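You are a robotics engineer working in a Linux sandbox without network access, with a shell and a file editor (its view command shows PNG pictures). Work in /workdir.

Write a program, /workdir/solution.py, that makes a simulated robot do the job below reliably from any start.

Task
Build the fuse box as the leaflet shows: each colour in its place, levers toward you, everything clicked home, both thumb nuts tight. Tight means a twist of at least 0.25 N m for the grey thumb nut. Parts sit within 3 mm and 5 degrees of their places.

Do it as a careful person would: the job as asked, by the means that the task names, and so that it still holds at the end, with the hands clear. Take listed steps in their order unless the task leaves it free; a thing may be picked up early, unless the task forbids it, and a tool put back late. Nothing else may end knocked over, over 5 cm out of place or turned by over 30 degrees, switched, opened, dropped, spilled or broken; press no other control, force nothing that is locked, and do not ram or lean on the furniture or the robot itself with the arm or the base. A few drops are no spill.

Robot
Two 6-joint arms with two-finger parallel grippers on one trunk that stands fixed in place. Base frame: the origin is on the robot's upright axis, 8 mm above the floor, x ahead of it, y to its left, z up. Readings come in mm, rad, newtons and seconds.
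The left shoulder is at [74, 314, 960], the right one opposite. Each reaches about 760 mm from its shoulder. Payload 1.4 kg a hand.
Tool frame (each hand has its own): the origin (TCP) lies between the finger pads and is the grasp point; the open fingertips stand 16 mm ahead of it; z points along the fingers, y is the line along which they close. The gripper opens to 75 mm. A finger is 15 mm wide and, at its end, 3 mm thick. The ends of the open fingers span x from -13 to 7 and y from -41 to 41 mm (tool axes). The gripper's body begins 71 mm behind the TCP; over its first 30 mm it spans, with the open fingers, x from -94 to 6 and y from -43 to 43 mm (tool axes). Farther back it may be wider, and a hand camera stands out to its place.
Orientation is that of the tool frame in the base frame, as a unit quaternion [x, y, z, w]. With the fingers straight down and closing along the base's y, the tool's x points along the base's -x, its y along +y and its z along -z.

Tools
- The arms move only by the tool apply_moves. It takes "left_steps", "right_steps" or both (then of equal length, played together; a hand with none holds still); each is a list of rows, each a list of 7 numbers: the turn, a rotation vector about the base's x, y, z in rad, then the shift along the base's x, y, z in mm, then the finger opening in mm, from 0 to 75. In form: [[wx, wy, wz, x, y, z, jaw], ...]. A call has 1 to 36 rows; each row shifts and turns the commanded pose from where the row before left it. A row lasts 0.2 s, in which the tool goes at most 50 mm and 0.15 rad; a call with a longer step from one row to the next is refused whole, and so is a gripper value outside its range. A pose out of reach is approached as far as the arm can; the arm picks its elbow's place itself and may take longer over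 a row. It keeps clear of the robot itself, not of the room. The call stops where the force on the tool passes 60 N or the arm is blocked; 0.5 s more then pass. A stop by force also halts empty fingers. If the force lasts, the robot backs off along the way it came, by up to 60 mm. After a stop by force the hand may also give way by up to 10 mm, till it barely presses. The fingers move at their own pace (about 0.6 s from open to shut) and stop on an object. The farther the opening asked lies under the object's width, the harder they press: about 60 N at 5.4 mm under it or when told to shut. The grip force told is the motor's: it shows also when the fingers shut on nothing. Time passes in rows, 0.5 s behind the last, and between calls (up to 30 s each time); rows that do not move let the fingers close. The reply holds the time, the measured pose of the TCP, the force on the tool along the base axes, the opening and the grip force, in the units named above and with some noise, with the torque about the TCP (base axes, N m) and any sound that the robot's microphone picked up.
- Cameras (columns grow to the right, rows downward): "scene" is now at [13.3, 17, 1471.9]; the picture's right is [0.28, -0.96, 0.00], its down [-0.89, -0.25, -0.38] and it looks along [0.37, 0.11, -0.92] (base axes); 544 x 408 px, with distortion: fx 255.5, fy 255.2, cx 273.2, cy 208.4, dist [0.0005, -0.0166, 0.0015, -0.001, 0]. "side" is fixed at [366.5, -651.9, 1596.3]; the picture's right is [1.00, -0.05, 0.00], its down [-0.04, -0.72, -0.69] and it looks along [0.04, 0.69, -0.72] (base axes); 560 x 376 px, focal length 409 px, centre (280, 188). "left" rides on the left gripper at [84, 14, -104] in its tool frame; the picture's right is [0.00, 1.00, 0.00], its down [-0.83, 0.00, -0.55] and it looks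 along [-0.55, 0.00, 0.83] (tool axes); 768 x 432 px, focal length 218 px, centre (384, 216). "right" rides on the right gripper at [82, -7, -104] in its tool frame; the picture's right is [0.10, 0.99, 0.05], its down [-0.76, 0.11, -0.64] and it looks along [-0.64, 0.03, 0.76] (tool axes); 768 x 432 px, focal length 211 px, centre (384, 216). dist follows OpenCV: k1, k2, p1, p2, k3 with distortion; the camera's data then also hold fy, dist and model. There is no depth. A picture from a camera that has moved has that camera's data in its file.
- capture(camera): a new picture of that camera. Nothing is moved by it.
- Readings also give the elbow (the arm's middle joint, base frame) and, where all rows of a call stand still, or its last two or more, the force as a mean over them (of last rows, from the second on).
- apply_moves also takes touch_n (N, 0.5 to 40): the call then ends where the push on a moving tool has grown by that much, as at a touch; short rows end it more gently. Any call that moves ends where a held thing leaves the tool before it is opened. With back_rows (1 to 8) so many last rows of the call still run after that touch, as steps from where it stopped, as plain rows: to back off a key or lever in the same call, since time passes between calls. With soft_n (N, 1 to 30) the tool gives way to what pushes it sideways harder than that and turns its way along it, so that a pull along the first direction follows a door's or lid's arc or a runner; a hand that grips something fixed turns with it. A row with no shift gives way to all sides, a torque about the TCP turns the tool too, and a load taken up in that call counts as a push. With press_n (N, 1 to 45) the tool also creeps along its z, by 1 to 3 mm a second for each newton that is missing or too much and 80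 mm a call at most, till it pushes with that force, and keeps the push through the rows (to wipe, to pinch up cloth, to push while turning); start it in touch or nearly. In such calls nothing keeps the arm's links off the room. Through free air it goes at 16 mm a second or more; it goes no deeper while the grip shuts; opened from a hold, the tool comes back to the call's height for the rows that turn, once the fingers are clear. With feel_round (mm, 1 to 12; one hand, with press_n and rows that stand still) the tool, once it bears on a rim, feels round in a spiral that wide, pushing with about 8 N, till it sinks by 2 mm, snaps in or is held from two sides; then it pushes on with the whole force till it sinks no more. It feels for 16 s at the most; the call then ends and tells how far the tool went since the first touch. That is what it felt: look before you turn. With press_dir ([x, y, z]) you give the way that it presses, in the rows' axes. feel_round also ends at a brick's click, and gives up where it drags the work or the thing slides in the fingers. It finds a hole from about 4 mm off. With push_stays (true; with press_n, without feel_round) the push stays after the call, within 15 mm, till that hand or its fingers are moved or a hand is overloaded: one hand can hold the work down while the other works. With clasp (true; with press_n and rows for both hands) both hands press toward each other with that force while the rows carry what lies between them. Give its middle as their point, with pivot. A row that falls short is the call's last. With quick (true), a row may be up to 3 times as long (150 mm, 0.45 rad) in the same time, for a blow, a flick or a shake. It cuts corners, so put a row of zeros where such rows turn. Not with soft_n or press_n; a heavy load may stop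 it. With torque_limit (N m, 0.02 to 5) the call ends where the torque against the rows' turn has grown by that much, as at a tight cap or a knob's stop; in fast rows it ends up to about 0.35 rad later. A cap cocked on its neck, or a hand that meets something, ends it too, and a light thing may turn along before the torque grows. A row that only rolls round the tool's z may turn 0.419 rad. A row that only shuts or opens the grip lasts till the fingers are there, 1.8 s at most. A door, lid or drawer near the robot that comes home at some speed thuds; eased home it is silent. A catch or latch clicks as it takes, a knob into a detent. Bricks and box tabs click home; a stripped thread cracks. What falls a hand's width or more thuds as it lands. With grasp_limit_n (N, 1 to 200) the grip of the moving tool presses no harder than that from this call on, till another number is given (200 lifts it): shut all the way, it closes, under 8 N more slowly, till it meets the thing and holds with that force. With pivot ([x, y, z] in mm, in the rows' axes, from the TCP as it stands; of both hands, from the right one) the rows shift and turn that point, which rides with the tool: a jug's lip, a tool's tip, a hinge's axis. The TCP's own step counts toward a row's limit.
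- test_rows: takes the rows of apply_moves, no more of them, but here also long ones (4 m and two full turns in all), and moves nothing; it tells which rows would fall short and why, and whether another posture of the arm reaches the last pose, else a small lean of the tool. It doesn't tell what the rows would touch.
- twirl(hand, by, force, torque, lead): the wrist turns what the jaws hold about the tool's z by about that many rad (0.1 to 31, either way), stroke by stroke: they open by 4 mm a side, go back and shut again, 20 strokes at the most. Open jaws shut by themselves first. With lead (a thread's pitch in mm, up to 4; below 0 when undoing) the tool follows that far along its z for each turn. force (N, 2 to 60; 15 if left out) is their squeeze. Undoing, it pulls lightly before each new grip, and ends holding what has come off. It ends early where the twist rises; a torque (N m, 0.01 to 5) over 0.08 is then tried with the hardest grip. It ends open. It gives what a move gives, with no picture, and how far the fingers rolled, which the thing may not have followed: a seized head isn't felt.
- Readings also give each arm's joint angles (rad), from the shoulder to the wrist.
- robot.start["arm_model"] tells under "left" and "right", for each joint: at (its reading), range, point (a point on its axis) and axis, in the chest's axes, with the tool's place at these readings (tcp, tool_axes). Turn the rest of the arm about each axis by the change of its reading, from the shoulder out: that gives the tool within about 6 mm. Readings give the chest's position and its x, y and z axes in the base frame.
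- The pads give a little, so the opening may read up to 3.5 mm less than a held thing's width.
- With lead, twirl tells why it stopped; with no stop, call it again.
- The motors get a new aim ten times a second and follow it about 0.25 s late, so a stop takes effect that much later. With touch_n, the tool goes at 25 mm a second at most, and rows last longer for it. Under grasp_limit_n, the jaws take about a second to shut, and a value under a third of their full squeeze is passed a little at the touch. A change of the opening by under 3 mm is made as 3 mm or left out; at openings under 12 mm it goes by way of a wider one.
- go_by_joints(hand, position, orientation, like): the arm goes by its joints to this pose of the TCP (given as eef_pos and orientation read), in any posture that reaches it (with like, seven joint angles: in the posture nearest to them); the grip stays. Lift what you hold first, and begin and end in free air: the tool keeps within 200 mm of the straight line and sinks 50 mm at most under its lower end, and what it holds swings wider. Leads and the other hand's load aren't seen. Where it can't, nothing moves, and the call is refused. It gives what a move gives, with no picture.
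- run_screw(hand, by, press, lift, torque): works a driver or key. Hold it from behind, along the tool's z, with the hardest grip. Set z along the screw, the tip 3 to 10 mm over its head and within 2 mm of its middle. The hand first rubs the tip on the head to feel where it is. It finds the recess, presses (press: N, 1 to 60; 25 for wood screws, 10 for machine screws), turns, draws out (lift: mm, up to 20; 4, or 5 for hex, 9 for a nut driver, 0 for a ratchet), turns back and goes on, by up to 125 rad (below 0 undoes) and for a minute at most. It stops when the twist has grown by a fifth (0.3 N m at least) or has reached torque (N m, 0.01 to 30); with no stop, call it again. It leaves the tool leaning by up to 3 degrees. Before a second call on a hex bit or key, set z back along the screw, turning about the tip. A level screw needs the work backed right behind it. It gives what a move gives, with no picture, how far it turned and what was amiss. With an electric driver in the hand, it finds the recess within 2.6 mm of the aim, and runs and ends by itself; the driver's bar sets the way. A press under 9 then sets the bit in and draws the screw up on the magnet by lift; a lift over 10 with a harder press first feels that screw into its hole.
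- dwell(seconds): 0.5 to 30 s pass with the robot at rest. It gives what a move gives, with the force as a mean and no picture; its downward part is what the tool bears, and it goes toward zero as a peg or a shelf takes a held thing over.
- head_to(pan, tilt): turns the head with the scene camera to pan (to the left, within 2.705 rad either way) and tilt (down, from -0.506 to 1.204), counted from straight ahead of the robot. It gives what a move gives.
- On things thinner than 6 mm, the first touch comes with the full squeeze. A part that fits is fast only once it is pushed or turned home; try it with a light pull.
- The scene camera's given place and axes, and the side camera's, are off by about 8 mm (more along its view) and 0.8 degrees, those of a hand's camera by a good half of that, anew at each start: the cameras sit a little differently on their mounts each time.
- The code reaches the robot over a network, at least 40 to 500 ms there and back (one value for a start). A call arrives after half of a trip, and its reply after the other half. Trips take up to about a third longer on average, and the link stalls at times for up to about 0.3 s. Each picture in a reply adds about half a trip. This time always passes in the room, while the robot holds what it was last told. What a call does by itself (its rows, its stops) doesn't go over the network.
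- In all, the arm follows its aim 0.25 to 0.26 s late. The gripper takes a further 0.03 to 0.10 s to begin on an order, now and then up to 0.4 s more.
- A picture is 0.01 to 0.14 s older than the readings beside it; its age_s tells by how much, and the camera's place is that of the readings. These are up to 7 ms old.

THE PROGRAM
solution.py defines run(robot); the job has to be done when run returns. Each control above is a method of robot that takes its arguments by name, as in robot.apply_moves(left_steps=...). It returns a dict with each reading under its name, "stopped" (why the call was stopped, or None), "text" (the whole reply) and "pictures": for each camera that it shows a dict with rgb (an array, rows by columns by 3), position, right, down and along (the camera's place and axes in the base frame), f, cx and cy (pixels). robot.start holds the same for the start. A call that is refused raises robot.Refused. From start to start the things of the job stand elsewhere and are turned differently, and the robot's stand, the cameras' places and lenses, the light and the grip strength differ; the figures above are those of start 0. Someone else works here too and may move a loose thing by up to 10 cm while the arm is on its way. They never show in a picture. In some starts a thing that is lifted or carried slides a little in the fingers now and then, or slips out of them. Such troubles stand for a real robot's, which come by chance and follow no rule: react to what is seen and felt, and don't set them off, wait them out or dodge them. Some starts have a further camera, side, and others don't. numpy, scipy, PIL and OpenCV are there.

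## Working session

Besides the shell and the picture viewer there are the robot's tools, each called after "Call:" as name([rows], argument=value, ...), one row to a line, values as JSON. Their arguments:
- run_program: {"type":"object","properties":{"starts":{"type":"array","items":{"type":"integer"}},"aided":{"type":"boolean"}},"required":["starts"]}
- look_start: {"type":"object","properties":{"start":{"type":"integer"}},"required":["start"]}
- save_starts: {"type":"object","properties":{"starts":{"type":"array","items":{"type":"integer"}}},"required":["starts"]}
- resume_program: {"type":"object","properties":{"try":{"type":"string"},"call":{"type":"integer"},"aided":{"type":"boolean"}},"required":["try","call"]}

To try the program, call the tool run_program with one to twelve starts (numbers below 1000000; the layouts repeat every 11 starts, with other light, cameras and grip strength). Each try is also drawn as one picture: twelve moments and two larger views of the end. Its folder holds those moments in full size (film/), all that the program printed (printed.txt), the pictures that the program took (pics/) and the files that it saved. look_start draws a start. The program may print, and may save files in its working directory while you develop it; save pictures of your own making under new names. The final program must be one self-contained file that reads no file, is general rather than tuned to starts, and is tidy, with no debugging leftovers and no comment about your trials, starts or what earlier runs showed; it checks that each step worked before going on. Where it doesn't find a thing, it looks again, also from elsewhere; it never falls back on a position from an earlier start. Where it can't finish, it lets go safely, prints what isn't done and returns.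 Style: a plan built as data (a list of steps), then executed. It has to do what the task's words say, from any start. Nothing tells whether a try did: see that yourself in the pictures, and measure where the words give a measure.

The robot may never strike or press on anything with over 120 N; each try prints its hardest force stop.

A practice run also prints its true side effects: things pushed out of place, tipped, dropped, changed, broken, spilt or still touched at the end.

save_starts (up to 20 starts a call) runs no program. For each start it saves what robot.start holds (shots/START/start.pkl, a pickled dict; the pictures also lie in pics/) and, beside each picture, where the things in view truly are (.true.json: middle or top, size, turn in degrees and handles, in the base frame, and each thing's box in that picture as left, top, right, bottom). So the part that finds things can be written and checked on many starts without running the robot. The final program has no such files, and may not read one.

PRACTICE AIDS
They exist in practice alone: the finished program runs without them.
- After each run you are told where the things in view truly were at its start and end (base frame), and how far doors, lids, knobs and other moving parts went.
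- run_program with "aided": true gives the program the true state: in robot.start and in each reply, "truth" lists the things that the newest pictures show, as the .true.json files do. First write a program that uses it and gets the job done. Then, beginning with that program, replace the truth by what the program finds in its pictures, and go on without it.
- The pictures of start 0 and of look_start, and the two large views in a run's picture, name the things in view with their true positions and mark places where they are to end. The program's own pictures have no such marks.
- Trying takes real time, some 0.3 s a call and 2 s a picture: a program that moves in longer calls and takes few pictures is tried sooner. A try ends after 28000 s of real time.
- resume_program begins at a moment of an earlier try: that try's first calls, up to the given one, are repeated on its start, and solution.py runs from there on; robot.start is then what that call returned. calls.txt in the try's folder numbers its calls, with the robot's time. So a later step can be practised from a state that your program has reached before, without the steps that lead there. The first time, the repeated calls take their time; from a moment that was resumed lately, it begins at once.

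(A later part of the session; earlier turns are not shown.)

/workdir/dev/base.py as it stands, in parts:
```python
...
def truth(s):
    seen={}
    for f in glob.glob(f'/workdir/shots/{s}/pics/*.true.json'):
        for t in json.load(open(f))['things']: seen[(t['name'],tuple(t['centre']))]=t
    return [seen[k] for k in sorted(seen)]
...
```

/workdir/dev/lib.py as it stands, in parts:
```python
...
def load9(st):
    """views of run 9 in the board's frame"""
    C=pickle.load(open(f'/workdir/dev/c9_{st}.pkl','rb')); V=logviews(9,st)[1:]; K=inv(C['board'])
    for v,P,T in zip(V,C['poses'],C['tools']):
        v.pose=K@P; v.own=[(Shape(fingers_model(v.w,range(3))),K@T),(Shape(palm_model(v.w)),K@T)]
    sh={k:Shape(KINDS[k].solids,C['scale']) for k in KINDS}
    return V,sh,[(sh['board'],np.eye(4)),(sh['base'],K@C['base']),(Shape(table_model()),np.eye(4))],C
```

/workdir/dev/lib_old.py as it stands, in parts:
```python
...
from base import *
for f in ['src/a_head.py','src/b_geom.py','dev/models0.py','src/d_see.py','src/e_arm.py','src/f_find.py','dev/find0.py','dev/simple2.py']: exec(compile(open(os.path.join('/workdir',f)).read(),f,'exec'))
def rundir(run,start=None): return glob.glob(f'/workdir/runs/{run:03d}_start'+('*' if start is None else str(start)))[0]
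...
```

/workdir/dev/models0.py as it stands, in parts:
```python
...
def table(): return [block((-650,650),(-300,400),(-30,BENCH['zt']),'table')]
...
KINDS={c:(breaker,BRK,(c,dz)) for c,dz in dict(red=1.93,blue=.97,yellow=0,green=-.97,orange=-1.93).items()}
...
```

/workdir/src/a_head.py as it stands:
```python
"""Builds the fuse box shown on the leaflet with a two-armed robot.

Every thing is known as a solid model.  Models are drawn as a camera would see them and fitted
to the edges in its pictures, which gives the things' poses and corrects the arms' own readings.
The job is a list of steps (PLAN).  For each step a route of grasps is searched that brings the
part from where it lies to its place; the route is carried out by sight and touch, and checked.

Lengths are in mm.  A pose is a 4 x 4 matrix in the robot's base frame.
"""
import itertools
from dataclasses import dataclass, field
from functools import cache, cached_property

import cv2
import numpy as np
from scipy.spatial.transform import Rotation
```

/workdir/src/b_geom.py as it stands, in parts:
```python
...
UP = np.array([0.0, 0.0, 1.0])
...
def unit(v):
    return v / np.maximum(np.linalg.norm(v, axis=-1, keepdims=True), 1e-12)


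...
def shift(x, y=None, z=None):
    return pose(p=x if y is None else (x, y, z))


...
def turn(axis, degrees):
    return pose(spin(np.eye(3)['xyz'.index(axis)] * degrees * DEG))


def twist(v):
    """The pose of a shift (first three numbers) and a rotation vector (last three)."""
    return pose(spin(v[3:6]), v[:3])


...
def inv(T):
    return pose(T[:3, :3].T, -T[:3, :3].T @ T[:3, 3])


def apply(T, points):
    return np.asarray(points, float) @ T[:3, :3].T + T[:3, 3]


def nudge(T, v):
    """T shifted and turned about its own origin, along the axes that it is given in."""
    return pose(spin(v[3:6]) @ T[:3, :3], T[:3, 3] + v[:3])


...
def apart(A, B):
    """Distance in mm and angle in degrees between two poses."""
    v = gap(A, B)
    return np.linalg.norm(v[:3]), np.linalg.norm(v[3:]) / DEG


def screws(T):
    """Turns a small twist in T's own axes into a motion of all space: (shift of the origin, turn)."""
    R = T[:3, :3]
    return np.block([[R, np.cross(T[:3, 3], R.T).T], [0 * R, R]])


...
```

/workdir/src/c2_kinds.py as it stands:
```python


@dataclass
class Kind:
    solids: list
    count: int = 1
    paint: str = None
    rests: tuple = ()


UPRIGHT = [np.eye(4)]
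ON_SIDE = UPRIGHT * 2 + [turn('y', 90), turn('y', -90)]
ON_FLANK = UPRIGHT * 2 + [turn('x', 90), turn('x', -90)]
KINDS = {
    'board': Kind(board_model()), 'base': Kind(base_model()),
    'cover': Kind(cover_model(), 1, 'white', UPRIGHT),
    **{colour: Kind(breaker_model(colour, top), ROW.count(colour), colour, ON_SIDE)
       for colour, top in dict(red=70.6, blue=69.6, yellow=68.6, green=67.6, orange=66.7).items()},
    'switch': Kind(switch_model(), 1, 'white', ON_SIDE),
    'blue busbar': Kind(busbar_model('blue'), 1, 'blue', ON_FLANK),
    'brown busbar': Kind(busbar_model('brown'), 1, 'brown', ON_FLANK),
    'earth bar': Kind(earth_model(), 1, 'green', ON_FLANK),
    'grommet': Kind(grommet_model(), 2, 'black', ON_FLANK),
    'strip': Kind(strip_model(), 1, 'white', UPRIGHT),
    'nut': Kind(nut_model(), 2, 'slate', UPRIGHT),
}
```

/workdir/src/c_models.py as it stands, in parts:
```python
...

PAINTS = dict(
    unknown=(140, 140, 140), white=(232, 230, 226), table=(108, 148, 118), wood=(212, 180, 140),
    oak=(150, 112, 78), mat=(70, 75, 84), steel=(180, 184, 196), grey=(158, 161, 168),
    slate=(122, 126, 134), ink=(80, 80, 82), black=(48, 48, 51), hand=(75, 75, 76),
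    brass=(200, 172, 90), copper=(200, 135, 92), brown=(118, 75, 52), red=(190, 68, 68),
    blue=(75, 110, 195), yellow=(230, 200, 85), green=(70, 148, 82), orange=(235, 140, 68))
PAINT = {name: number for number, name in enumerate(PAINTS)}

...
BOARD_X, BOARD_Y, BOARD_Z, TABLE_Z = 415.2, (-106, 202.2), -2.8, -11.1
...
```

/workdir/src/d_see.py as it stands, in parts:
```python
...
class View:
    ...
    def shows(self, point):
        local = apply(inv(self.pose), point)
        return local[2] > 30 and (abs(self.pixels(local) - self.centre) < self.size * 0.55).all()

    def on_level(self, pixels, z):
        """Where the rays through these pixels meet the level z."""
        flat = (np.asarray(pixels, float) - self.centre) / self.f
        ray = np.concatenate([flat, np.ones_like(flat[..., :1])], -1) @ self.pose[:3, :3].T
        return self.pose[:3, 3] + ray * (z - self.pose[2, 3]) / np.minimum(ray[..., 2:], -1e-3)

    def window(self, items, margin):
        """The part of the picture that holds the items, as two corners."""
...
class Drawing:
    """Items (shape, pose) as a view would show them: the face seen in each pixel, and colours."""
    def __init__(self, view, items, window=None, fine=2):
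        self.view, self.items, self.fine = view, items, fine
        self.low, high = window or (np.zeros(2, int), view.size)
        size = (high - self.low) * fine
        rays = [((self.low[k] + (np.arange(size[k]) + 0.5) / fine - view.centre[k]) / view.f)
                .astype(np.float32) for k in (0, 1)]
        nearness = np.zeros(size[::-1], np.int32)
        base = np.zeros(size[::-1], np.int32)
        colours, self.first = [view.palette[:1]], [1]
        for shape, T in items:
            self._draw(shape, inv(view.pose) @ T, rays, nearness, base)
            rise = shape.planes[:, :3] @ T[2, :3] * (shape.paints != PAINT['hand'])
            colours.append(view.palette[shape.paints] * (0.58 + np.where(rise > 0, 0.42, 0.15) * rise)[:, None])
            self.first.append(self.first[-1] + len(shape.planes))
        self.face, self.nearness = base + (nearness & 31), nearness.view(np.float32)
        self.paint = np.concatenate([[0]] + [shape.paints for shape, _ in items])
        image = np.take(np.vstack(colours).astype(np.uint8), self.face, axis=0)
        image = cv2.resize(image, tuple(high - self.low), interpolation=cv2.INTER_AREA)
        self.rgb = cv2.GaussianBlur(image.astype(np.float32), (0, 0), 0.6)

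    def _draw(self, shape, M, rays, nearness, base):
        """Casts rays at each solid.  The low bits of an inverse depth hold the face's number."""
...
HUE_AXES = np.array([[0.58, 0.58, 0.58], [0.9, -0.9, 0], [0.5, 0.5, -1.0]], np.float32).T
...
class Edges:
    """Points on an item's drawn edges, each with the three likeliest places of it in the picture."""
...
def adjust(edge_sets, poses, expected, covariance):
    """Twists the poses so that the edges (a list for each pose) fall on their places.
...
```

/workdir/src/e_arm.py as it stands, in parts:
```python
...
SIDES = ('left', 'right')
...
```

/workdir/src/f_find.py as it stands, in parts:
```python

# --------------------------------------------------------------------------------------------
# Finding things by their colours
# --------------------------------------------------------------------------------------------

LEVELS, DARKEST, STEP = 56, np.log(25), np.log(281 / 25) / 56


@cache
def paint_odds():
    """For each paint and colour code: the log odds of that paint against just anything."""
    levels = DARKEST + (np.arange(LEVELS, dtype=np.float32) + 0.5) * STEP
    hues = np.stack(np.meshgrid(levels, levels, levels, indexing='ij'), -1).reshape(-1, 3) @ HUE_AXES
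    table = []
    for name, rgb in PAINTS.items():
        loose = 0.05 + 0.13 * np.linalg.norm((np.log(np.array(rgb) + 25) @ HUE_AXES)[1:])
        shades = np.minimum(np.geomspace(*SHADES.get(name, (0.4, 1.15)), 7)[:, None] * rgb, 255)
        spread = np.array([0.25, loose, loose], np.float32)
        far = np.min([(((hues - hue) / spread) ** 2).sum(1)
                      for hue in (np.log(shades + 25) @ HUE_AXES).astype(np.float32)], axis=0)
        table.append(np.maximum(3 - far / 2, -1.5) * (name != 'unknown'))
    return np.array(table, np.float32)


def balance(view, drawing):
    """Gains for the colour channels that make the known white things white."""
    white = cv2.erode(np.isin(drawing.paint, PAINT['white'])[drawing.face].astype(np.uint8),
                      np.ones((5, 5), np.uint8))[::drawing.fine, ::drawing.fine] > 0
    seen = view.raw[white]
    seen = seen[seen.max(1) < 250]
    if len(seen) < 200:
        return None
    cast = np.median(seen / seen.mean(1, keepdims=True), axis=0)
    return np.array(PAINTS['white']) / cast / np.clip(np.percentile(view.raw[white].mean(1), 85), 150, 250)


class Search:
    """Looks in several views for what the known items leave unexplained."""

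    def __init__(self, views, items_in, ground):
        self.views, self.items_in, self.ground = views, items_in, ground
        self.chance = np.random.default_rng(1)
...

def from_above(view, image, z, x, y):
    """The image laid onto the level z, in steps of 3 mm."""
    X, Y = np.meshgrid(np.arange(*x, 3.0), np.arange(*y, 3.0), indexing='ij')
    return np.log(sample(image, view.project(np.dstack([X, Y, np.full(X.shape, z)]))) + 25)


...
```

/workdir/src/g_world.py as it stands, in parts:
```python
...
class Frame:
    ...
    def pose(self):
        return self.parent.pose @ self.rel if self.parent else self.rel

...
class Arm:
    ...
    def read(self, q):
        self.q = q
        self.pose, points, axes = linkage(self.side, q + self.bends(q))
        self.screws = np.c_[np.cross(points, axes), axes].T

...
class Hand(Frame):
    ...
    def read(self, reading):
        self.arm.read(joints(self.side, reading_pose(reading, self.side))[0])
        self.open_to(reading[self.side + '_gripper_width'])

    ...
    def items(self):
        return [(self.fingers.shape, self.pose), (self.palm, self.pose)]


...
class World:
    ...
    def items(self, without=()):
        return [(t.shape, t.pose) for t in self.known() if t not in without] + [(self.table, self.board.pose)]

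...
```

View /workdir/v/a.png

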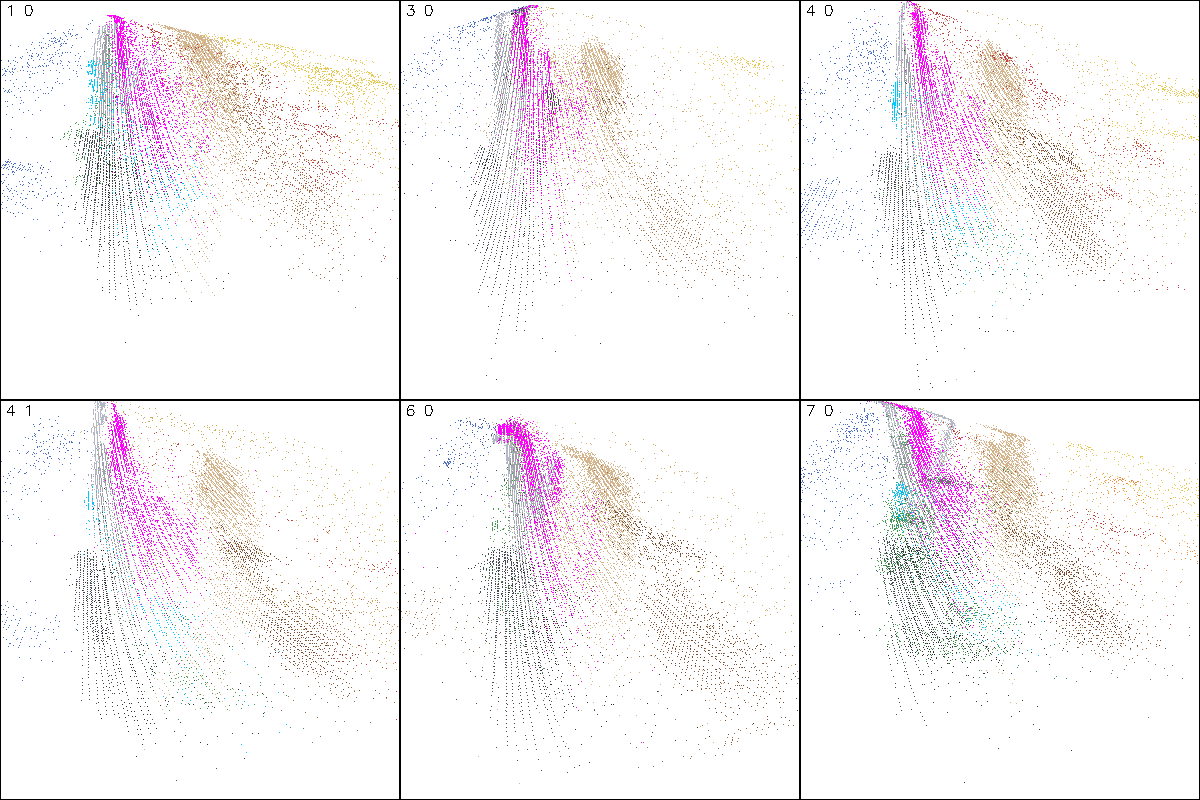

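```bash
cd /workdir && export OMP_NUM_THREADS=1 && python3 - <<'E'
import re
s=open('src/c_models.py').read()
a=s.index('PAINTS = dict('); b=s.index('PAINT = {')
s=s[:a]+'''PAINTS = dict(
    unknown=(130, 130, 130), white=(214, 214, 212), table=(104, 126, 107), wood=(182, 161, 131),
    oak=(125, 92, 66), mat=(58, 60, 64), steel=(172, 175, 183), grey=(162, 165, 171),
    slate=(122, 126, 132), ink=(75, 74, 72), black=(56, 57, 58), hand=(65, 64, 62),
    brass=(185, 162, 90), copper=(165, 105, 70), brown=(114, 78, 63), red=(180, 76, 78),
    blue=(80, 112, 178), yellow=(210, 180, 72), green=(78, 132, 84), orange=(218, 130, 76))
'''+s[b:]
open('src/c_models.py','w').write(s)
s=open('src/f_find.py').read()
tail=s[s.index('def from_above'):]
open('src/f_find.py','w').write('''

# --------------------------------------------------------------------------------------------
# Finding things by their colours
# --------------------------------------------------------------------------------------------

BINS = (24, 56, 56)     # brightness and two hues


def colour_codes(rgb):
    light, *hues = np.moveaxis(np.log(rgb + 25) @ HUE_AXES, -1, 0)
    stretch = 27 / np.sqrt(np.hypot(*hues) + 0.12)
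    places = [(light - 5.8) * 6] + [hue * stretch + 28 for hue in hues]
    return np.ravel_multi_index([place.astype(np.int32) for place in places], BINS, mode='clip')


@cache
def colour_odds(rgb, doubt):
    """Log odds of each colour code for a paint on faces that look sideways, and on faces that look up."""
    chance, tables = np.random.default_rng(0), []
    for level, wander, bounce, gloss in ((0.58, 0.3, 0.085, 0.02), (1.0, 0.15, 0.025, 0.08)):
        a, b, c, d, e = chance.normal(size=(5, 20000, 1))
        grey = np.mean(rgb)
        colour = grey + (np.array(rgb) - grey) * np.exp(doubt * a)
        colour = colour + chance.normal(size=(20000, 3)) * 0.2 * doubt * np.ptp(rgb)
        colour = colour * level * np.exp(wander * b - 0.3 * np.maximum(e - 0.5, 0) + bounce * abs(c) * [0.8, 0, -1])
        colour = colour + (230 - colour) * gloss * np.maximum(d, 0) ** 2 * (doubt > 0.2)
        codes = colour_codes(np.clip(colour + chance.normal(size=(20000, 3)) * 2, 0, 255))
        counts = np.bincount(codes, minlength=np.prod(BINS)).reshape(BINS)
        tables.append(np.log(gaussian_filter(counts / 2.0, 0.6) + 1).ravel())
    return np.array(tables, np.float32)


def learn_colours(views, items):
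    """From known items: gains that make a camera's white white, and the paints as it then shows them."""
    seen = {name: [] for name in ('white', 'wood', 'table', 'mat')}
    for view in views:
        drawing = Drawing(view, items + view.own, fine=1)
        paint = (drawing.paint * (drawing.rise > 0.9))[drawing.face]
        for name, found in seen.items():
            found.append(view.rgb[cv2.erode((paint == PAINT[name]).astype(np.uint8), np.ones((3, 3))) > 0][::7])
    palette = np.array(list(PAINTS.values()), np.float32)
    white = np.vstack(seen.pop('white'))
    cast = np.median(unit(white[white.max(1) <= max(250, np.percentile(white.max(1), 10))]), axis=0)
    gain = palette[PAINT['white']] / cast / np.percentile(np.linalg.norm(white, axis=1), 60)
    for name, found in seen.items():
        found = np.vstack(found) * gain
        hues = (np.log(found + 25) @ HUE_AXES)[:, 1:]
        commonest = np.median(hues, axis=0)
        for _ in range(6):
            near = np.linalg.norm(hues - commonest, axis=1)
            near = near <= np.percentile(near, 35)
            commonest = hues[near].mean(0)
        palette[PAINT[name]] = np.percentile(found[near], 60, axis=0)
    return gain.astype(np.float32), palette


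class Search:
    """Looks in several views for what the known items leave unexplained."""

    def __init__(self, views, items, board, scale):
        self.views, self.board, self.scale = views, board, scale
        self.chance = np.random.default_rng(len(items))
        self.codes = [colour_codes(view.rgb) for view in views]
        self.odds = [np.array([colour_odds(tuple(rgb), 0.1 if name in ('wood', 'table', 'mat') else 0.25)
                               for name, rgb in zip(PAINTS, view.palette)]) for view in views]
        self.explain(items)

    def explain(self, items):
        self.items, self.known, self.nearness = items, [], []
        for view, code, odds in zip(self.views, self.codes, self.odds):
            drawing = Drawing(view, items + view.own, fine=1)
            paint = drawing.paint[drawing.face]
            known = odds[paint, (drawing.rise > 0.5).astype(int)[drawing.face], code]
            known = np.where(paint > 0, known, odds[1:].max((0, 1))[code] - 0.5)
            self.known.append(cv2.dilate(known, np.ones((2, 2))))
            self.nearness.append(drawing.nearness)

    def ground(self, points):
        """The height of the board or table under points, and whether they are over the table."""
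        x, y, _ = apply(inv(self.board), points).T / self.scale
        on_board = (abs(x) < BOARD_X) & (y > BOARD_Y[0]) & (y < BOARD_Y[1])
        level = self.board[2, 3] + np.where(on_board, BOARD_Z, TABLE_Z) * self.scale
        return level, (x > -640) & (x < 565) & (y > -360) & (y < np.where(abs(x + 45) < 245, 245, 330))

    def score(self, shape, poses, count=240):
        """From -1 to 1: how much better the pictures are explained with the shape at each pose."""
        points, normals, paints = (a[:count] for a in shape.dots)
        points, normals = np.c_[points, np.ones(len(points))].T.astype(np.float32), normals.T.astype(np.float32)
        looks = (2 * paints + (poses[:, 2, :3] @ normals > 0.5)) * np.prod(BINS)
        total, weight = np.zeros(len(poses)), np.full(len(poses), 0.1 * len(paints))
        for view, code, odds, known, nearness in zip(self.views, self.codes, self.odds, self.known, self.nearness):
            M = (inv(view.pose) @ poses)[:, :3].astype(np.float32)
            middle = view.pixels(M[:, :, 3])
            some = np.flatnonzero((M[:, 2, 3] > 40) & (abs(middle - view.centre) < view.size * 0.6).all(1))
            local, facing = M[some] @ points, M[some, :, :3] @ normals
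            near = 1 / np.maximum(local[:, 2], 10)
            u, v = ((local[:, k] * near * view.f + view.centre[k]).astype(np.int32) for k in (0, 1))
            inside = (u >= 0) & (u < view.size[0]) & (v >= 0) & (v < view.size[1])
            at = (v * view.size[0] + u) * inside
            share = np.maximum(-(local * facing).sum(1), 0) / (local ** 2).sum(1) * view.f
            share *= inside & (nearness.take(at) * (local[:, 2] - 12) < 1)
            gain = np.clip((odds.take(looks[some] + code.take(at)) - known.take(at)) / 2.5, -1, 1)
            total[some] += (share * gain).sum(1)
            weight[some] += share.sum(1)
        return total / weight

    def guesses(self, shape, rests, paint, count):
        """Resting poses that put a point of this paint on an unexplained pixel of its colour."""
        poses = [np.zeros((0, 4, 4))]
        points, normals, paints = shape.dots
        pairs = np.argwhere((np.array(rests)[:, 2, :3] @ normals.T > 0.5) & (paints == PAINT[paint]))
        likely = [np.argwhere((odds[PAINT[paint], 1] > odds[1:].max((0, 1)) - 1.5)[code]
                              & (odds[PAINT[paint], 1][code] > known + 1.5))[:, ::-1] + 0.5
                  for code, odds, known in zip(self.codes, self.odds, self.known)]
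        for view, pixels in zip(self.views, likely):
            spots = view.on_level(pixels, self.board[2, 3] + 20)
            pixels = pixels[self.ground(spots)[1] & (np.linalg.norm(spots - view.pose[:3, 3], axis=1) < 900)]
            if len(pixels) < 3 or not len(pairs):
                continue
            n = min(count // len(self.views), 20 * len(pixels))
            pixels = pixels[self.chance.integers(len(pixels), size=n)]
            rest, point = pairs[self.chance.integers(len(pairs), size=n)].T
            T = np.array(rests)[rest]
            T[:, :3, :3] = Rotation.from_rotvec(self.chance.uniform(0, 2 * np.pi, (n, 1)) * UP).as_matrix() @ T[:, :3, :3]
            arm = np.einsum('nij,nj->ni', T[:, :3, :3], points[point])
            rise = arm[:, 2:] - (T[:, 2, :3] @ shape.corners.T).min(1, keepdims=True)
            level = self.ground(view.on_level(pixels, self.board[2, 3] + rise))[0]
            T[:, :3, 3] = view.on_level(pixels, level[:, None] + rise) - arm
            poses.append(T[self.ground(T[:, :3, 3])[1]])
        return np.concatenate(poses)

    def improve(self, shape, T):
        """Climbs from a pose to the best one nearby."""
        middle = shift(shape.middle)
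        for size in (1.0, 0.8, 0.6, 0.45, 0.3, 0.2):
            steps = self.chance.normal(size=(160, 7)) @ self.freedom(shape, T).T * size
            steps[0] = 0
            poses = np.tile(T @ middle, (len(steps), 1, 1))
            poses[:, :3, :3] = Rotation.from_rotvec(steps[:, 3:]).as_matrix() @ poses[:, :3, :3]
            poses[:, :3, 3] += steps[:, :3]
            best = np.argsort(-self.score(shape, poses @ inv(middle), 140))[:5]
            T = nudge(T @ middle, steps[best].mean(0)) @ inv(middle)
        return T

    @staticmethod
    def freedom(shape, T):
        """Columns: the ways in which a roughly known pose may be off.  Slim things may roll."""
        ways = np.zeros((6, 7))
        ways[:, :6] = np.diag(np.r_[5, 5, 2, np.array([1.5, 1.5, 7]) / max(shape.radius, 25)])
        ways[3:, 6] = T[:3, 0] * 0.25 * (np.linalg.norm((shape.high - shape.low)[1:]) < 25)
        return ways

    def settle(self, shape, T):
        """Fits a pose to the edges in the nearest views.  Gives it with the share of edges that were found."""
        centre = apply(T, shape.middle)
        views = sorted((v for v in self.views if v.shows(centre)), key=lambda v: np.linalg.norm(v.pose[:3, 3] - centre))
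        for reach in (5, 3, 2):
            sets = [Edges(Drawing(view, [(shape, T)] + self.items + view.own, view.window([(shape, T)], 8)), 0, reach)
                    for view in views[:7]]
            A = screws(inv(T) @ shift(centre)) @ self.freedom(shape, T) * 0.7
            x, _, support = adjust([[edges for edges in sets if len(edges.points)]], [T], np.zeros(6), A @ A.T)
            T = T @ twist(x)
        return T, support[0]

    def candidates(self, shape, rests, paints, count=6):
        """The best poses for a shape, each after its merit by colours and by edges."""
        poses = np.concatenate([self.guesses(shape, rests, paint, 6000) for paint in paints])
        poses = poses[np.argsort(-self.score(shape, poses, 50))[:500]]
        poses = poses[np.argsort(-self.score(shape, poses))]
        found = []
        while len(poses) and len(found) < 2 * count:
            found.append(self.improve(shape, poses[0]))
            away = np.linalg.norm((poses - poses[0])[:, :3] @ [*shape.middle, 1], axis=1)
            alike = (poses[:, :3, :3] * poses[0, :3, :3]).sum((1, 2)) > 2.5
            poses = poses[(away > 0.4 * shape.radius) | ~alike]
        scores = self.score(shape, np.reshape(found, (-1, 4, 4)))
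        best = [self.settle(shape, found[i]) for i in np.argsort(-scores)[:count] if scores[i] > 0.6 * scores.max()]
        return sorted(((self.score(shape, T[None])[0], support, T) for T, support in best), key=lambda c: -c[0] - c[1])


'''+tail)
s=open('src/a_head.py').read().replace("from scipy.spatial","from scipy.ndimage import gaussian_filter\nfrom scipy.spatial"); open('src/a_head.py','w').write(s)
s=open('src/d_see.py').read()
s=s.replace('''        colours, self.first = [view.palette[:1]], [1]
        for shape, T in items:
            self._draw(shape, inv(view.pose) @ T, rays, nearness, base)
            rise = shape.planes[:, :3] @ T[2, :3] * (shape.paints != PAINT['hand'])
            colours.append(view.palette[shape.paints] * (0.58 + np.where(rise > 0, 0.42, 0.15) * rise)[:, None])
            self.first.append(self.first[-1] + len(shape.planes))
        self.face, self.nearness = base + (nearness & 31), nearness.view(np.float32)
        self.paint = np.concatenate([[0]] + [shape.paints for shape, _ in items])
        image = np.take(np.vstack(colours).astype(np.uint8), self.face, axis=0)
''','''        self.first = [1]
        for shape, T in items:
            self._draw(shape, inv(view.pose) @ T, rays, nearness, base)
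            self.first.append(self.first[-1] + len(shape.planes))
        self.face, self.nearness = base + (nearness & 31), nearness.view(np.float32)
        self.paint = np.concatenate([[0]] + [shape.paints for shape, _ in items])
        self.rise = np.concatenate([[1]] + [shape.planes[:, :3] @ T[2, :3] for shape, T in items])
        self.rise[self.paint == PAINT['hand']] = 0
        colours = view.palette[self.paint] * (0.58 + np.where(self.rise > 0, 0.42, 0.15) * self.rise)[:, None]
        image = np.take(np.minimum(colours, 255).astype(np.uint8), self.face, axis=0)
''')
open('src/d_see.py','w').write(s)
E
cat > dev/det9.py <<'E'
exec(open('/workdir/dev/lib.py').read())
TN={'cover':'fuse box cover','red':'twenty','blue':'sixteen','yellow':'ten amp','green':'two amp','orange':'night','switch':'residual','blue busbar':'blue comb','brown busbar':'brown comb','earth bar':'green earth','grommet':'cable grommet','strip':'xx','nut':'xx'}
def prep(st):
    V,sh,known,C=load9(st)
    for c in SIDES:
        U=[v for v in V if v.cam==c]
        if U:
            g,p=learn_colours(U,known)
            for v in U: v.rgb=v.rgb*g; v.palette=p
    return V,sh,known,C
SEED=dict(strip=['red','yellow'],orange=['orange','white'])
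def detect(st):
    V,sh,known,C=prep(st); t0=time.time()
    S=Search(V,known,np.eye(4),C['scale']); tr=truth(st); F=[]
    for k in ['cover','blue','red','yellow','green','strip','blue busbar','brown busbar','earth bar','grommet','switch','orange','nut']:
        for n in range(KINDS[k].count):
            t=time.time(); c=S.candidates(sh[k],KINDS[k].rests,SEED.get(k,[KINDS[k].paint]))
            if not c: print(st,k,'none'); continue
            a,b,T=c[0]; p=apply(T,sh[k].middle)
            d=sorted([(np.linalg.norm((apply(inv(C['board']),q['centre'])-p)[:2]),q['tilt']) for q in tr if q['name'].startswith(TN[k])]+[(999,0)])[0]
            oth=[(round(x,2),round(y,2),*np.round(apart(T@shift(sh[k].middle),U@shift(sh[k].middle)))) for x,y,U in c if apart(T,U)[0]>4 or apart(T,U)[1]>12][:2]
            print(st,f'{k:13s} {a:.2f} {b:.2f}',p.round(),f'tilt {np.degrees(np.arccos(T[2,2])):.0f} true d {d[0]:.0f} tilt {d[1]:.0f} t {time.time()-t:.1f}',np.array(oth).tolist())
            if a+b>.4: known=known+[(sh[k],T)]; F.append((k,T)); S.explain(known)
    print('time',time.time()-t0); pickle.dump(F,open(f'/workdir/dev/f9_{st}.pkl','wb'))
if __name__=='__main__':
    for st in map(int,sys.argv[1:]): detect(st)
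E
(python3 dev/det9.py 4 > /tmp/o1 & python3 dev/det9.py 7 > /tmp/o2; wait); cat /tmp/o1 /tmp/o2
```

```text
4 cover         0.58 0.57 [262. 107.  26.] tilt 0 true d 21 tilt 0 t 1.3 [[0.38, 0.32, 0.0, 180.0]]
4 blue          0.61 0.34 [-161.  -54.   32.] tilt 1 true d 11 tilt 0 t 1.1 [[0.6, 0.32, 135.0, 22.0], [0.61, 0.3, 54.0, 176.0]]
4 blue          0.60 0.32 [-212.   71.   32.] tilt 1 true d 15 tilt 0 t 1.2 [[0.56, 0.36, 120.0, 153.0], [0.38, 0.06, 21.0, 136.0]]
4 blue          0.56 0.36 [-215.  -49.   33.] tilt 1 true d 12 tilt 0 t 0.9 [[0.33, 0.23, 0.0, 180.0]]
4 red           0.54 0.44 [-317.  176.   23.] tilt 90 true d 126 tilt 0 t 1.0 [[0.49, 0.31, 127.0, 158.0], [0.42, 0.3, 249.0, 104.0]]
4 red           0.49 0.31 [-272.   58.   33.] tilt 1 true d 15 tilt 0 t 1.0 [[0.42, 0.3, 158.0, 89.0], [0.43, 0.11, 131.0, 176.0]]
4 yellow        0.44 0.27 [-280.  -65.   33.] tilt 2 true d 13 tilt 0 t 0.8 [[0.32, 0.33, 150.0, 139.0], [0.28, 0.34, 173.0, 147.0]]
4 yellow        0.33 0.33 [-180.   48.   32.] tilt 1 true d 15 tilt 0 t 1.1 [[0.21, 0.11, 198.0, 168.0], [0.25, 0.06, 185.0, 104.0]]
4 green         0.42 0.32 [-322.   36.   32.] tilt 1 true d 16 tilt 0 t 1.0 [[0.29, 0.35, 77.0, 180.0], [0.27, 0.2, 0.0, 179.0]]
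4 strip         0.49 0.45 [290. -28.   4.] tilt 2 true d 999 tilt 0 t 0.7 []
4 blue busbar   0.22 0.40 [-18. 182.  11.] tilt 1 true d 3 tilt 0 t 1.2 [[0.27, 0.28, 36.0, 178.0], [0.13, 0.24, 22.0, 35.0]]
4 brown busbar  0.25 0.49 [ -1. 132.  10.] tilt 31 true d 17 tilt 0 t 1.2 [[0.16, 0.5, 0.0, 180.0], [0.03, 0.42, 24.0, 1.0]]
4 earth bar none
4 grommet       0.41 0.50 [ 153. -200.   -4.] tilt 1 true d 11 tilt 0 t 0.7 [[0.38, 0.5, 0.0, 180.0], [0.39, 0.36, 1.0, 77.0]]
4 grommet       0.36 0.51 [335. -88.   7.] tilt 1 true d 18 tilt 0 t 0.9 [[0.33, 0.51, 0.0, 180.0], [0.31, 0.36, 3.0, 179.0]]
4 switch        0.40 0.51 [-385.   70.    0.] tilt 90 true d 112 tilt 90 t 1.1 [[0.32, 0.17, 2.0, 178.0], [0.36, 0.12, 10.0, 144.0]]
4 orange        0.20 0.26 [-367.  -68.   31.] tilt 1 true d 137 tilt 90 t 0.8 []
4 nut           0.49 0.43 [-255.  166.    6.] tilt 2 true d 999 tilt 0 t 1.1 [[0.48, 0.42, 0.0, 73.0], [0.47, 0.43, 0.0, 177.0]]
4 nut           0.45 0.45 [-136.  190.    5.] tilt 4 true d 999 tilt 0 t 1.2 [[0.45, 0.44, 0.0, 33.0], [0.45, 0.44, 0.0, 47.0]]
time 24.335182905197144
7 cover         0.49 0.58 [263. 102.  24.] tilt 0 true d 20 tilt 0 t 1.1 [[0.37, 0.34, 0.0, 180.0]]
7 blue          0.61 0.32 [-318.  -61.   31.] tilt 0 true d 13 tilt 0 t 1.1 [[0.51, 0.35, 166.0, 165.0], [0.54, 0.3, 150.0, 16.0]]
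7 blue          0.51 0.35 [-215.   69.   30.] tilt 1 true d 17 tilt 0 t 1.1 [[0.54, 0.3, 33.0, 179.0], [0.36, 0.22, 0.0, 180.0]]
7 blue          0.47 0.34 [-248.   71.   30.] tilt 0 true d 16 tilt 0 t 0.9 []
7 red           0.48 0.31 [-227.  -58.   32.] tilt 1 true d 12 tilt 0 t 0.9 [[0.35, 0.34, 37.0, 167.0], [0.35, 0.33, 37.0, 167.0]]
7 red           0.25 0.42 [-264.  -54.   32.] tilt 0 true d 12 tilt 0 t 0.7 [[0.17, 0.07, 85.0, 99.0]]
7 yellow        0.52 0.42 [-365.  -43.   31.] tilt 0 true d 14 tilt 0 t 1.0 [[0.46, 0.35, 212.0, 161.0], [0.46, 0.34, 212.0, 161.0]]
7 yellow        0.46 0.35 [-154.  -54.   31.] tilt 1 true d 11 tilt 0 t 0.9 [[0.28, 0.22, 0.0, 180.0]]
7 green         0.28 0.38 [-173.   43.   29.] tilt 1 true d 15 tilt 0 t 0.8 []
7 strip         0.28 0.47 [273. -26.   3.] tilt 0 true d 999 tilt 0 t 0.7 []
7 blue busbar   0.58 0.20 [129. 231. -11.] tilt 49 true d 27 tilt 90 t 1.1 [[0.56, 0.2, 0.0, 180.0], [0.54, 0.18, 10.0, 180.0]]
7 brown busbar  0.41 0.57 [  1. 126.  12.] tilt 30 true d 18 tilt 0 t 1.2 [[0.31, 0.57, 0.0, 180.0], [0.28, 0.58, 0.0, 180.0]]
7 earth bar     0.34 0.40 [225. -94.   4.] tilt 88 true d 16 tilt 90 t 0.9 [[0.31, 0.4, 0.0, 180.0], [0.19, 0.22, 2.0, 25.0]]
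7 grommet       0.28 0.70 [270. -87.   6.] tilt 1 true d 17 tilt 0 t 0.9 [[0.25, 0.65, 179.0, 35.0], [0.27, 0.46, 2.0, 180.0]]
7 grommet       0.24 0.66 [428.  -2.  -2.] tilt 3 true d 23 tilt 0 t 0.9 [[0.22, 0.43, 2.0, 107.0], [0.15, 0.43, 2.0, 76.0]]
7 switch        0.44 0.30 [-394.  175.   13.] tilt 89 true d 36 tilt 90 t 1.1 [[0.48, 0.2, 19.0, 176.0], [0.47, 0.2, 19.0, 177.0]]
7 orange        0.37 0.32 [-311.   66.   29.] tilt 1 true d 16 tilt 0 t 1.2 [[0.24, 0.17, 0.0, 180.0]]
7 nut           0.44 0.55 [-244.  167.    5.] tilt 3 true d 999 tilt 0 t 1.2 [[0.44, 0.55, 0.0, 120.0], [0.43, 0.55, 0.0, 144.0]]
7 nut           0.46 0.58 [-168.  161.    5.] tilt 1 true d 999 tilt 0 t 1.2 [[0.45, 0.59, 0.0, 30.0], [0.44, 0.59, 0.0, 48.0]]
time 24.517428159713745
```

```bash
cd /workdir && export OMP_NUM_THREADS=1 && cat > /tmp/a.py <<'E'
exec(open('/workdir/dev/lib.py').read())
sts=sorted(map(int,os.listdir('shots')),key=lambda s:(s%11,s))
for st in sts:
    tr=truth(st); z0=np.median([t['centre'][2]-t['size'][2]/2 for t in tr if 'amp' in t['name']])
    print(st%11,st,' | '.join(f"{t['name'].split()[0][:5] if 'comb' in t['name'] else t['name'].split()[-1][:5]} {t['tilt']:.0f} z{t['centre'][2]-z0:.0f}" for t in tr if (t['tilt']>1 and 'switch' not in t['name']) or 'comb' in t['name']))
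E
python3 /tmp/a.py
```

```text
0 0 blue 90 z3 | brown 4 z12 | bar 90 z6
0 11 blue 90 z3 | brown 4 z12 | bar 90 z6
0 22 blue 90 z3 | brown 4 z12 | bar 90 z6
0 33 blue 90 z3 | brown 4 z12 | bar 90 z6
0 44 blue 90 z3 | brown 4 z12 | bar 90 z6
0 1001 blue 90 z3 | brown 4 z12 | bar 90 z6
1 1 blue 3 z15 | brown 90 z-6 | conta 97 z7
1 12 blue 3 z15 | brown 90 z-6 | conta 97 z7
1 23 blue 3 z15 | brown 90 z-6 | conta 97 z7
1 34 blue 3 z15 | brown 90 z-6 | conta 97 z7
2 2 blue 90 z3 | brown 0 z15
3 3 blue 90 z3 | brown 0 z14 | bar 90 z6
3 14 blue 90 z3 | brown 0 z14 | bar 90 z6
3 25 blue 90 z3 | brown 0 z14 | bar 90 z6
4 4 blue 0 z14 | brown 0 z14 | conta 90 z8
5 5 blue 90 z-6 | brown 90 z3 | gromm 25 z6
5 16 blue 180 z1 | brown 90 z3 | gromm 25 z6
5 27 blue 90 z-6 | brown 90 z3 | gromm 26 z6
6 6 blue 0 z15 | brown 4 z13 | conta 90 z9
6 5000 blue 0 z15 | brown 4 z13 | conta 90 z9
7 7 blue 90 z-6 | brown 0 z13 | bar 90 z5
7 77777 blue 90 z-6 | brown 0 z13 | bar 90 z5
8 8 blue 0 z15 | brown 0 z10 | gromm 22 z6 | bar 90 z6
8 19 blue 0 z15 | brown 0 z10 | gromm 22 z6 | bar 90 z6
8 30 blue 0 z15 | brown 0 z10 | gromm 22 z6 | bar 90 z6
9 9 blue 90 z-6 | brown 90 z3
10 10 blue 0 z14 | brown 7 z10 | gromm 21 z5
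```

```bash
cd /workdir && export OMP_NUM_THREADS=1 && python3 - <<'E'
s=open('src/f_find.py').read()
s=s.replace('''    def guesses(self, shape, rests, paint, count):''','''    def merit(self, shape, rests, poses, count=240):
        """The score, less something for poses that lean, float or sink."""
        corners = poses[:, :3, :3] @ shape.corners[::3].T + poses[:, :3, 3:]
        level = self.ground(corners.transpose(0, 2, 1).reshape(-1, 3))[0].reshape(corners[:, 2].shape)
        height = (corners[:, 2] - level).min(1)
        lean = 1 - (poses[:, 2, :3] @ np.array(rests)[:, 2, :3].T).max(1)
        return self.score(shape, poses, count) - np.minimum(5 * lean, 0.1) - np.minimum((height - 1) ** 2 / 250, 0.6)

    def guesses(self, shape, rests, paint, count):''')
s=s.replace('''        pairs = np.argwhere((np.array(rests)[:, 2, :3] @ normals.T > 0.5) & (paints == PAINT[paint]))
        likely = [np.argwhere((odds[PAINT[paint], 1] > odds[1:].max((0, 1)) - 1.5)[code]
                              & (odds[PAINT[paint], 1][code] > known + 1.5))[:, ::-1] + 0.5
                  for code, odds, known in zip(self.codes, self.odds, self.known)]
        for view, pixels in zip(self.views, likely):
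''','''        pairs = np.argwhere((np.array(rests)[:, 2, :3] @ normals.T > 0.5) & (paints == PAINT[paint]))
        for view, code, odds, known in zip(self.views, self.codes, self.odds, self.known):
            own = odds[PAINT[paint], 1] if paint == 'white' else odds[PAINT[paint]].max(0)
            likely = (own > odds[1:].max((0, 1)) - 2)[code] & (own[code] > known + 1.5)
            pixels = np.argwhere(likely)[:, ::-1] + 0.5
''')
s=s.replace("def improve(self, shape, T):","def improve(self, shape, rests, T):").replace("-self.score(shape, poses @ inv(middle), 140)","-self.merit(shape, rests, poses @ inv(middle), 140)").replace("self.improve(shape, poses[0])","self.improve(shape, rests, poses[0])")
s=s.replace("scores = self.score(shape, np.reshape(found, (-1, 4, 4)))","scores = self.merit(shape, rests, np.reshape(found, (-1, 4, 4)))").replace("(self.score(shape, T[None])[0], support, T)","(self.merit(shape, rests, T[None])[0], support, T)")
s=s.replace("@ self.freedom(shape, T) * 0.7","@ self.freedom(shape, T) * [0.7, 0.7, 0.5, 0.3, 0.3, 0.7, 0.2]").replace("T[:3, 0] * 0.25 *","T[:3, 0] * 0.2 *")
open('src/f_find.py','w').write(s)
s=open('src/c2_kinds.py').read()
s=s.replace("ON_FLANK = UPRIGHT * 2 + [turn('x', 90), turn('x', -90)]","ON_FLANK = [turn('x', angle) for angle in (0, 90, 180)]")
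open('src/c2_kinds.py','w').write(s)
s=open('dev/det9.py').read()
s=s.replace("SEED=dict(strip=['red','yellow'],orange=['orange','white'])","SEED={'strip':['red','yellow'],'earth bar':['green','brass']}")
s=s.replace("""    for k in ['cover','blue','red','yellow','green','strip','blue busbar','brown busbar','earth bar','grommet','switch','orange','nut']:
        for n in range(KINDS[k].count):
            t=time.time(); c=S.candidates(sh[k],KINDS[k].rests,SEED.get(k,[KINDS[k].paint]))
""","""    for j,k in enumerate(['cover','strip','blue','red','yellow','green','orange','blue busbar','brown busbar','earth bar','grommet','switch','nut','orange','green','yellow','red','blue']):
        for n in range(KINDS[k].count-sum(f[0]==k for f in F)):
            t=time.time(); c=S.candidates(sh[k],KINDS[k].rests[:1 if j<7 else 9],SEED.get(k,[KINDS[k].paint])+['white']*(j>12))
""")
s=s.replace("print(st,f'{k:13s}","if a+b<.6 or 25<d[0]<999 or abs(np.degrees(np.arccos(T[2,2]))-d[1])>6: print(st,f'{k:13s}")
open('dev/det9.py','w').write(s)
E
(python3 dev/det9.py 4 5 9 0 2 8 > /tmp/o1 & python3 dev/det9.py 7 10 1 6 3 > /tmp/o2; wait); cat /tmp/o1 /tmp/o2
```

```text
4 orange none
4 brown busbar  0.09 0.49 [ -1. 132.  10.] tilt 31 true d 18 tilt 0 t 1.0 [[0.03, 0.49, 0.0, 180.0]]
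4 earth bar     0.05 0.11 [326. 176.   5.] tilt 88 true d 259 tilt 0 t 1.1 [[0.08, 0.03, 115.0, 29.0], [0.08, 0.03, 89.0, 36.0]]
time 24.87220311164856
5 red           0.27 0.28 [-225.  -54.   32.] tilt 0 true d 13 tilt 0 t 0.7 []
5 yellow        0.20 0.28 [-310.  -54.   30.] tilt 0 true d 13 tilt 0 t 1.0 [[0.16, 0.25, 108.0, 1.0], [0.18, 0.23, 138.0, 172.0]]
5 blue busbar   0.47 0.10 [-21. 222.  -6.] tilt 52 true d 28 tilt 90 t 1.3 [[0.45, 0.1, 7.0, 180.0], [0.21, 0.28, 6.0, 47.0]]
5 earth bar     0.25 0.12 [223. 177.   5.] tilt 88 true d 261 tilt 0 t 1.2 [[0.27, 0.08, 15.0, 17.0], [0.19, 0.1, 88.0, 11.0]]
5 grommet       0.51 0.05 [ 508. -329.   -4.] tilt 91 true d 311 tilt 0 t 0.5 [[0.52, 0.03, 8.0, 90.0], [0.45, 0.06, 15.0, 165.0]]
5 switch        -0.03 0.41 [-396.  114.   13.] tilt 90 true d 20 tilt 90 t 0.7 []
time 22.028886318206787
9 strip         0.25 0.35 [352. -33.   1.] tilt 1 true d 999 tilt 0 t 0.8 []
9 red           0.19 0.33 [-284.  -53.   33.] tilt 1 true d 6 tilt 0 t 0.6 []
9 blue busbar   0.31 0.27 [ 43. 214.  -6.] tilt 91 true d 9 tilt 90 t 1.2 [[0.32, 0.22, 7.0, 47.0], [0.25, 0.25, 13.0, 1.0]]
9 earth bar     0.05 0.15 [337. 168.   3.] tilt 89 true d 255 tilt 0 t 1.0 [[0.03, 0.16, 38.0, 2.0], [0.05, 0.14, 65.0, 1.0]]
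9 grommet       0.31 0.20 [376. 177.   8.] tilt 2 true d 264 tilt 0 t 0.8 [[0.29, 0.21, 62.0, 9.0], [0.27, 0.15, 84.0, 169.0]]
9 grommet       0.19 0.65 [314. -77.   7.] tilt 180 true d 4 tilt 0 t 0.8 [[0.25, 0.54, 65.0, 179.0], [0.02, 0.43, 67.0, 179.0]]
time 23.004507303237915
0 strip         0.11 0.02 [-280.  -27.    3.] tilt 2 true d 999 tilt 0 t 0.7 [[0.09, 0.03, 63.0, 64.0], [0.06, 0.02, 8.0, 179.0]]
0 green         0.23 0.36 [-226.   37.   31.] tilt 0 true d 15 tilt 0 t 0.4 []
0 blue busbar   0.21 0.26 [-146.  159.    1.] tilt 44 true d 15 tilt 90 t 0.9 [[0.16, 0.26, 0.0, 180.0], [0.21, 0.15, 6.0, 179.0]]
0 brown busbar  0.03 0.13 [273. 140.   9.] tilt 1 true d 285 tilt 4 t 0.7 [[0.03, 0.12, 11.0, 177.0], [0.12, 0.03, 15.0, 179.0]]
0 grommet       0.41 0.06 [365. 152.   7.] tilt 2 true d 270 tilt 0 t 0.5 [[0.39, 0.05, 4.0, 3.0], [0.3, 0.04, 3.0, 180.0]]
0 grommet       0.35 0.17 [290. 151.   7.] tilt 177 true d 265 tilt 0 t 0.6 [[0.35, 0.16, 16.0, 180.0], [0.35, 0.15, 4.0, 178.0]]
time 13.136006116867065
2 brown busbar  0.04 0.39 [ 50. 142.   7.] tilt 51 true d 46 tilt 0 t 0.9 [[0.08, 0.34, 2.0, 178.0], [-0.18, 0.49, 39.0, 180.0]]
2 earth bar     0.09 0.07 [217. 147.   5.] tilt 88 true d 227 tilt 0 t 0.4 []
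2 grommet       0.38 0.11 [369. 141.   7.] tilt 1 true d 202 tilt 0 t 0.6 [[0.33, 0.12, 2.0, 178.0], [0.29, 0.16, 4.0, 180.0]]
2 grommet       0.28 0.15 [267. 150.   6.] tilt 1 true d 198 tilt 0 t 0.6 [[0.24, 0.1, 25.0, 170.0], [0.22, 0.1, 44.0, 179.0]]
time 12.48873233795166
8 strip         0.16 0.38 [253. -15.   0.] tilt 2 true d 999 tilt 0 t 0.4 []
8 blue busbar   0.12 0.23 [  0. 187.  11.] tilt 27 true d 14 tilt 0 t 0.9 [[0.03, 0.26, 6.0, 151.0], [0.05, 0.24, 2.0, 180.0]]
8 brown busbar  0.25 0.58 [-41. 141.   7.] tilt 32 true d 15 tilt 0 t 0.8 [[0.25, 0.56, 0.0, 180.0], [0.16, 0.51, 8.0, 179.0]]
8 grommet       0.33 0.54 [ 362. -121.   -2.] tilt 176 true d 2 tilt 22 t 0.3 [[0.01, 0.51, 2.0, 178.0], [0.45, 0.02, 289.0, 177.0]]
8 grommet       0.45 0.02 [479. 143.  -1.] tilt 1 true d 287 tilt 0 t 0.4 [[0.47, 0.0, 1.0, 180.0], [0.46, 0.0, 2.0, 179.0]]
time 13.539754867553711
7 brown busbar  0.21 0.56 [  1. 127.  12.] tilt 29 true d 18 tilt 0 t 1.3 [[0.11, 0.57, 1.0, 180.0], [-0.01, 0.48, 27.0, 1.0]]
7 switch        0.41 0.31 [-394.  176.   13.] tilt 89 true d 35 tilt 90 t 1.2 [[0.45, 0.21, 14.0, 24.0], [0.44, 0.2, 14.0, 22.0]]
time 25.429187536239624
10 blue busbar   0.21 0.34 [-13. 191.  11.] tilt 10 true d 12 tilt 0 t 1.3 [[0.24, 0.15, 20.0, 179.0], [0.23, 0.14, 16.0, 180.0]]
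10 earth bar none
time 23.81575059890747
1 strip         0.08 0.02 [-299.  -94.    1.] tilt 1 true d 999 tilt 0 t 0.5 [[0.06, 0.01, 70.0, 35.0], [0.03, 0.02, 31.0, 28.0]]
1 orange        0.02 0.01 [-325. -123.   24.] tilt 1 true d 1 tilt 97 t 0.3 []
1 blue busbar   0.28 0.24 [ 20. 202.   7.] tilt 64 true d 13 tilt 3 t 0.9 [[0.1, 0.23, 12.0, 179.0], [0.07, 0.25, 12.0, 179.0]]
1 brown busbar  0.24 0.34 [-175.  215.   -4.] tilt 57 true d 14 tilt 90 t 0.4 []
1 earth bar     0.13 0.00 [   5. -340.   -5.] tilt 93 true d 332 tilt 0 t 0.5 [[0.11, 0.0, 17.0, 5.0], [0.09, 0.01, 790.0, 138.0]]
1 grommet       0.13 0.51 [419.  13.   2.] tilt 92 true d 10 tilt 0 t 0.4 [[0.13, 0.21, 256.0, 179.0], [0.14, 0.13, 251.0, 175.0]]
1 grommet       0.14 0.10 [232. 178.   7.] tilt 177 true d 251 tilt 0 t 0.4 [[0.14, 0.06, 3.0, 180.0], [0.1, 0.03, 633.0, 174.0]]
time 12.576872825622559
6 yellow        0.29 0.26 [-279.   81.   31.] tilt 1 true d 10 tilt 0 t 0.5 []
6 orange none
6 blue busbar   0.18 0.12 [  6. 196.  11.] tilt 176 true d 5 tilt 0 t 0.8 [[0.06, 0.19, 8.0, 153.0], [0.1, 0.13, 4.0, 180.0]]
6 brown busbar  0.03 0.45 [ 15. 145.   8.] tilt 27 true d 9 tilt 4 t 0.7 [[-0.14, 0.42, 6.0, 180.0], [-0.25, 0.38, 19.0, 180.0]]
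6 earth bar     0.05 0.18 [334. 180.   4.] tilt 90 true d 278 tilt 0 t 0.3 [[0.04, 0.0, 721.0, 91.0]]
6 grommet       0.37 0.36 [400. -74.   3.] tilt 90 true d 11 tilt 0 t 0.6 [[0.33, 0.36, 1.0, 13.0], [0.32, 0.33, 1.0, 168.0]]
6 switch        0.24 0.09 [-324.  -84.   13.] tilt 90 true d 265 tilt 90 t 0.6 [[0.25, 0.06, 6.0, 109.0], [0.22, 0.06, 13.0, 140.0]]
time 13.043426752090454
3 cover         0.31 0.29 [274.  99.  24.] tilt 1 true d 43 tilt 0 t 0.8 [[0.21, 0.18, 7.0, 178.0], [-0.15, 0.17, 73.0, 2.0]]
3 strip         0.06 0.04 [-247.  -23.    2.] tilt 1 true d 999 tilt 0 t 0.6 [[0.06, 0.04, 38.0, 149.0], [0.01, 0.04, 70.0, 52.0]]
3 blue          0.50 0.35 [-154.  -52.   33.] tilt 1 true d 26 tilt 0 t 0.4 [[0.46, 0.35, 153.0, 152.0], [0.46, 0.34, 152.0, 152.0]]
3 red           0.43 0.30 [-225.   48.   35.] tilt 2 true d 26 tilt 0 t 0.4 []
3 green         0.42 0.30 [-171.   75.   32.] tilt 1 true d 28 tilt 0 t 0.7 [[0.26, 0.21, 0.0, 180.0]]
3 orange        0.45 0.29 [-337.   52.   35.] tilt 2 true d 25 tilt 0 t 0.4 []
3 blue busbar   0.09 0.11 [  8. 147.   3.] tilt 2 true d 33 tilt 90 t 0.7 [[0.07, 0.11, 11.0, 6.0], [0.03, 0.11, 11.0, 178.0]]
3 brown busbar  0.10 0.24 [ 12. 143.   7.] tilt 71 true d 43 tilt 0 t 0.9 [[0.06, 0.26, 13.0, 68.0], [-0.05, 0.33, 18.0, 40.0]]
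3 earth bar     -0.15 0.28 [258. -97.   1.] tilt 91 true d 43 tilt 90 t 0.5 [[-0.27, 0.2, 1.0, 179.0]]
3 grommet       0.46 0.21 [380. 152.   7.] tilt 2 true d 79 tilt 0 t 0.7 [[0.45, 0.21, 3.0, 16.0], [0.43, 0.23, 3.0, 178.0]]
3 grommet       0.35 0.30 [241. 159.   6.] tilt 3 true d 189 tilt 0 t 0.7 [[0.33, 0.31, 3.0, 179.0], [0.37, 0.25, 3.0, 180.0]]
3 switch        0.54 0.39 [-403.  170.   16.] tilt 91 true d 29 tilt 90 t 0.7 [[0.54, 0.38, 0.0, 180.0], [0.5, 0.39, 5.0, 179.0]]
time 12.9410240650177
```

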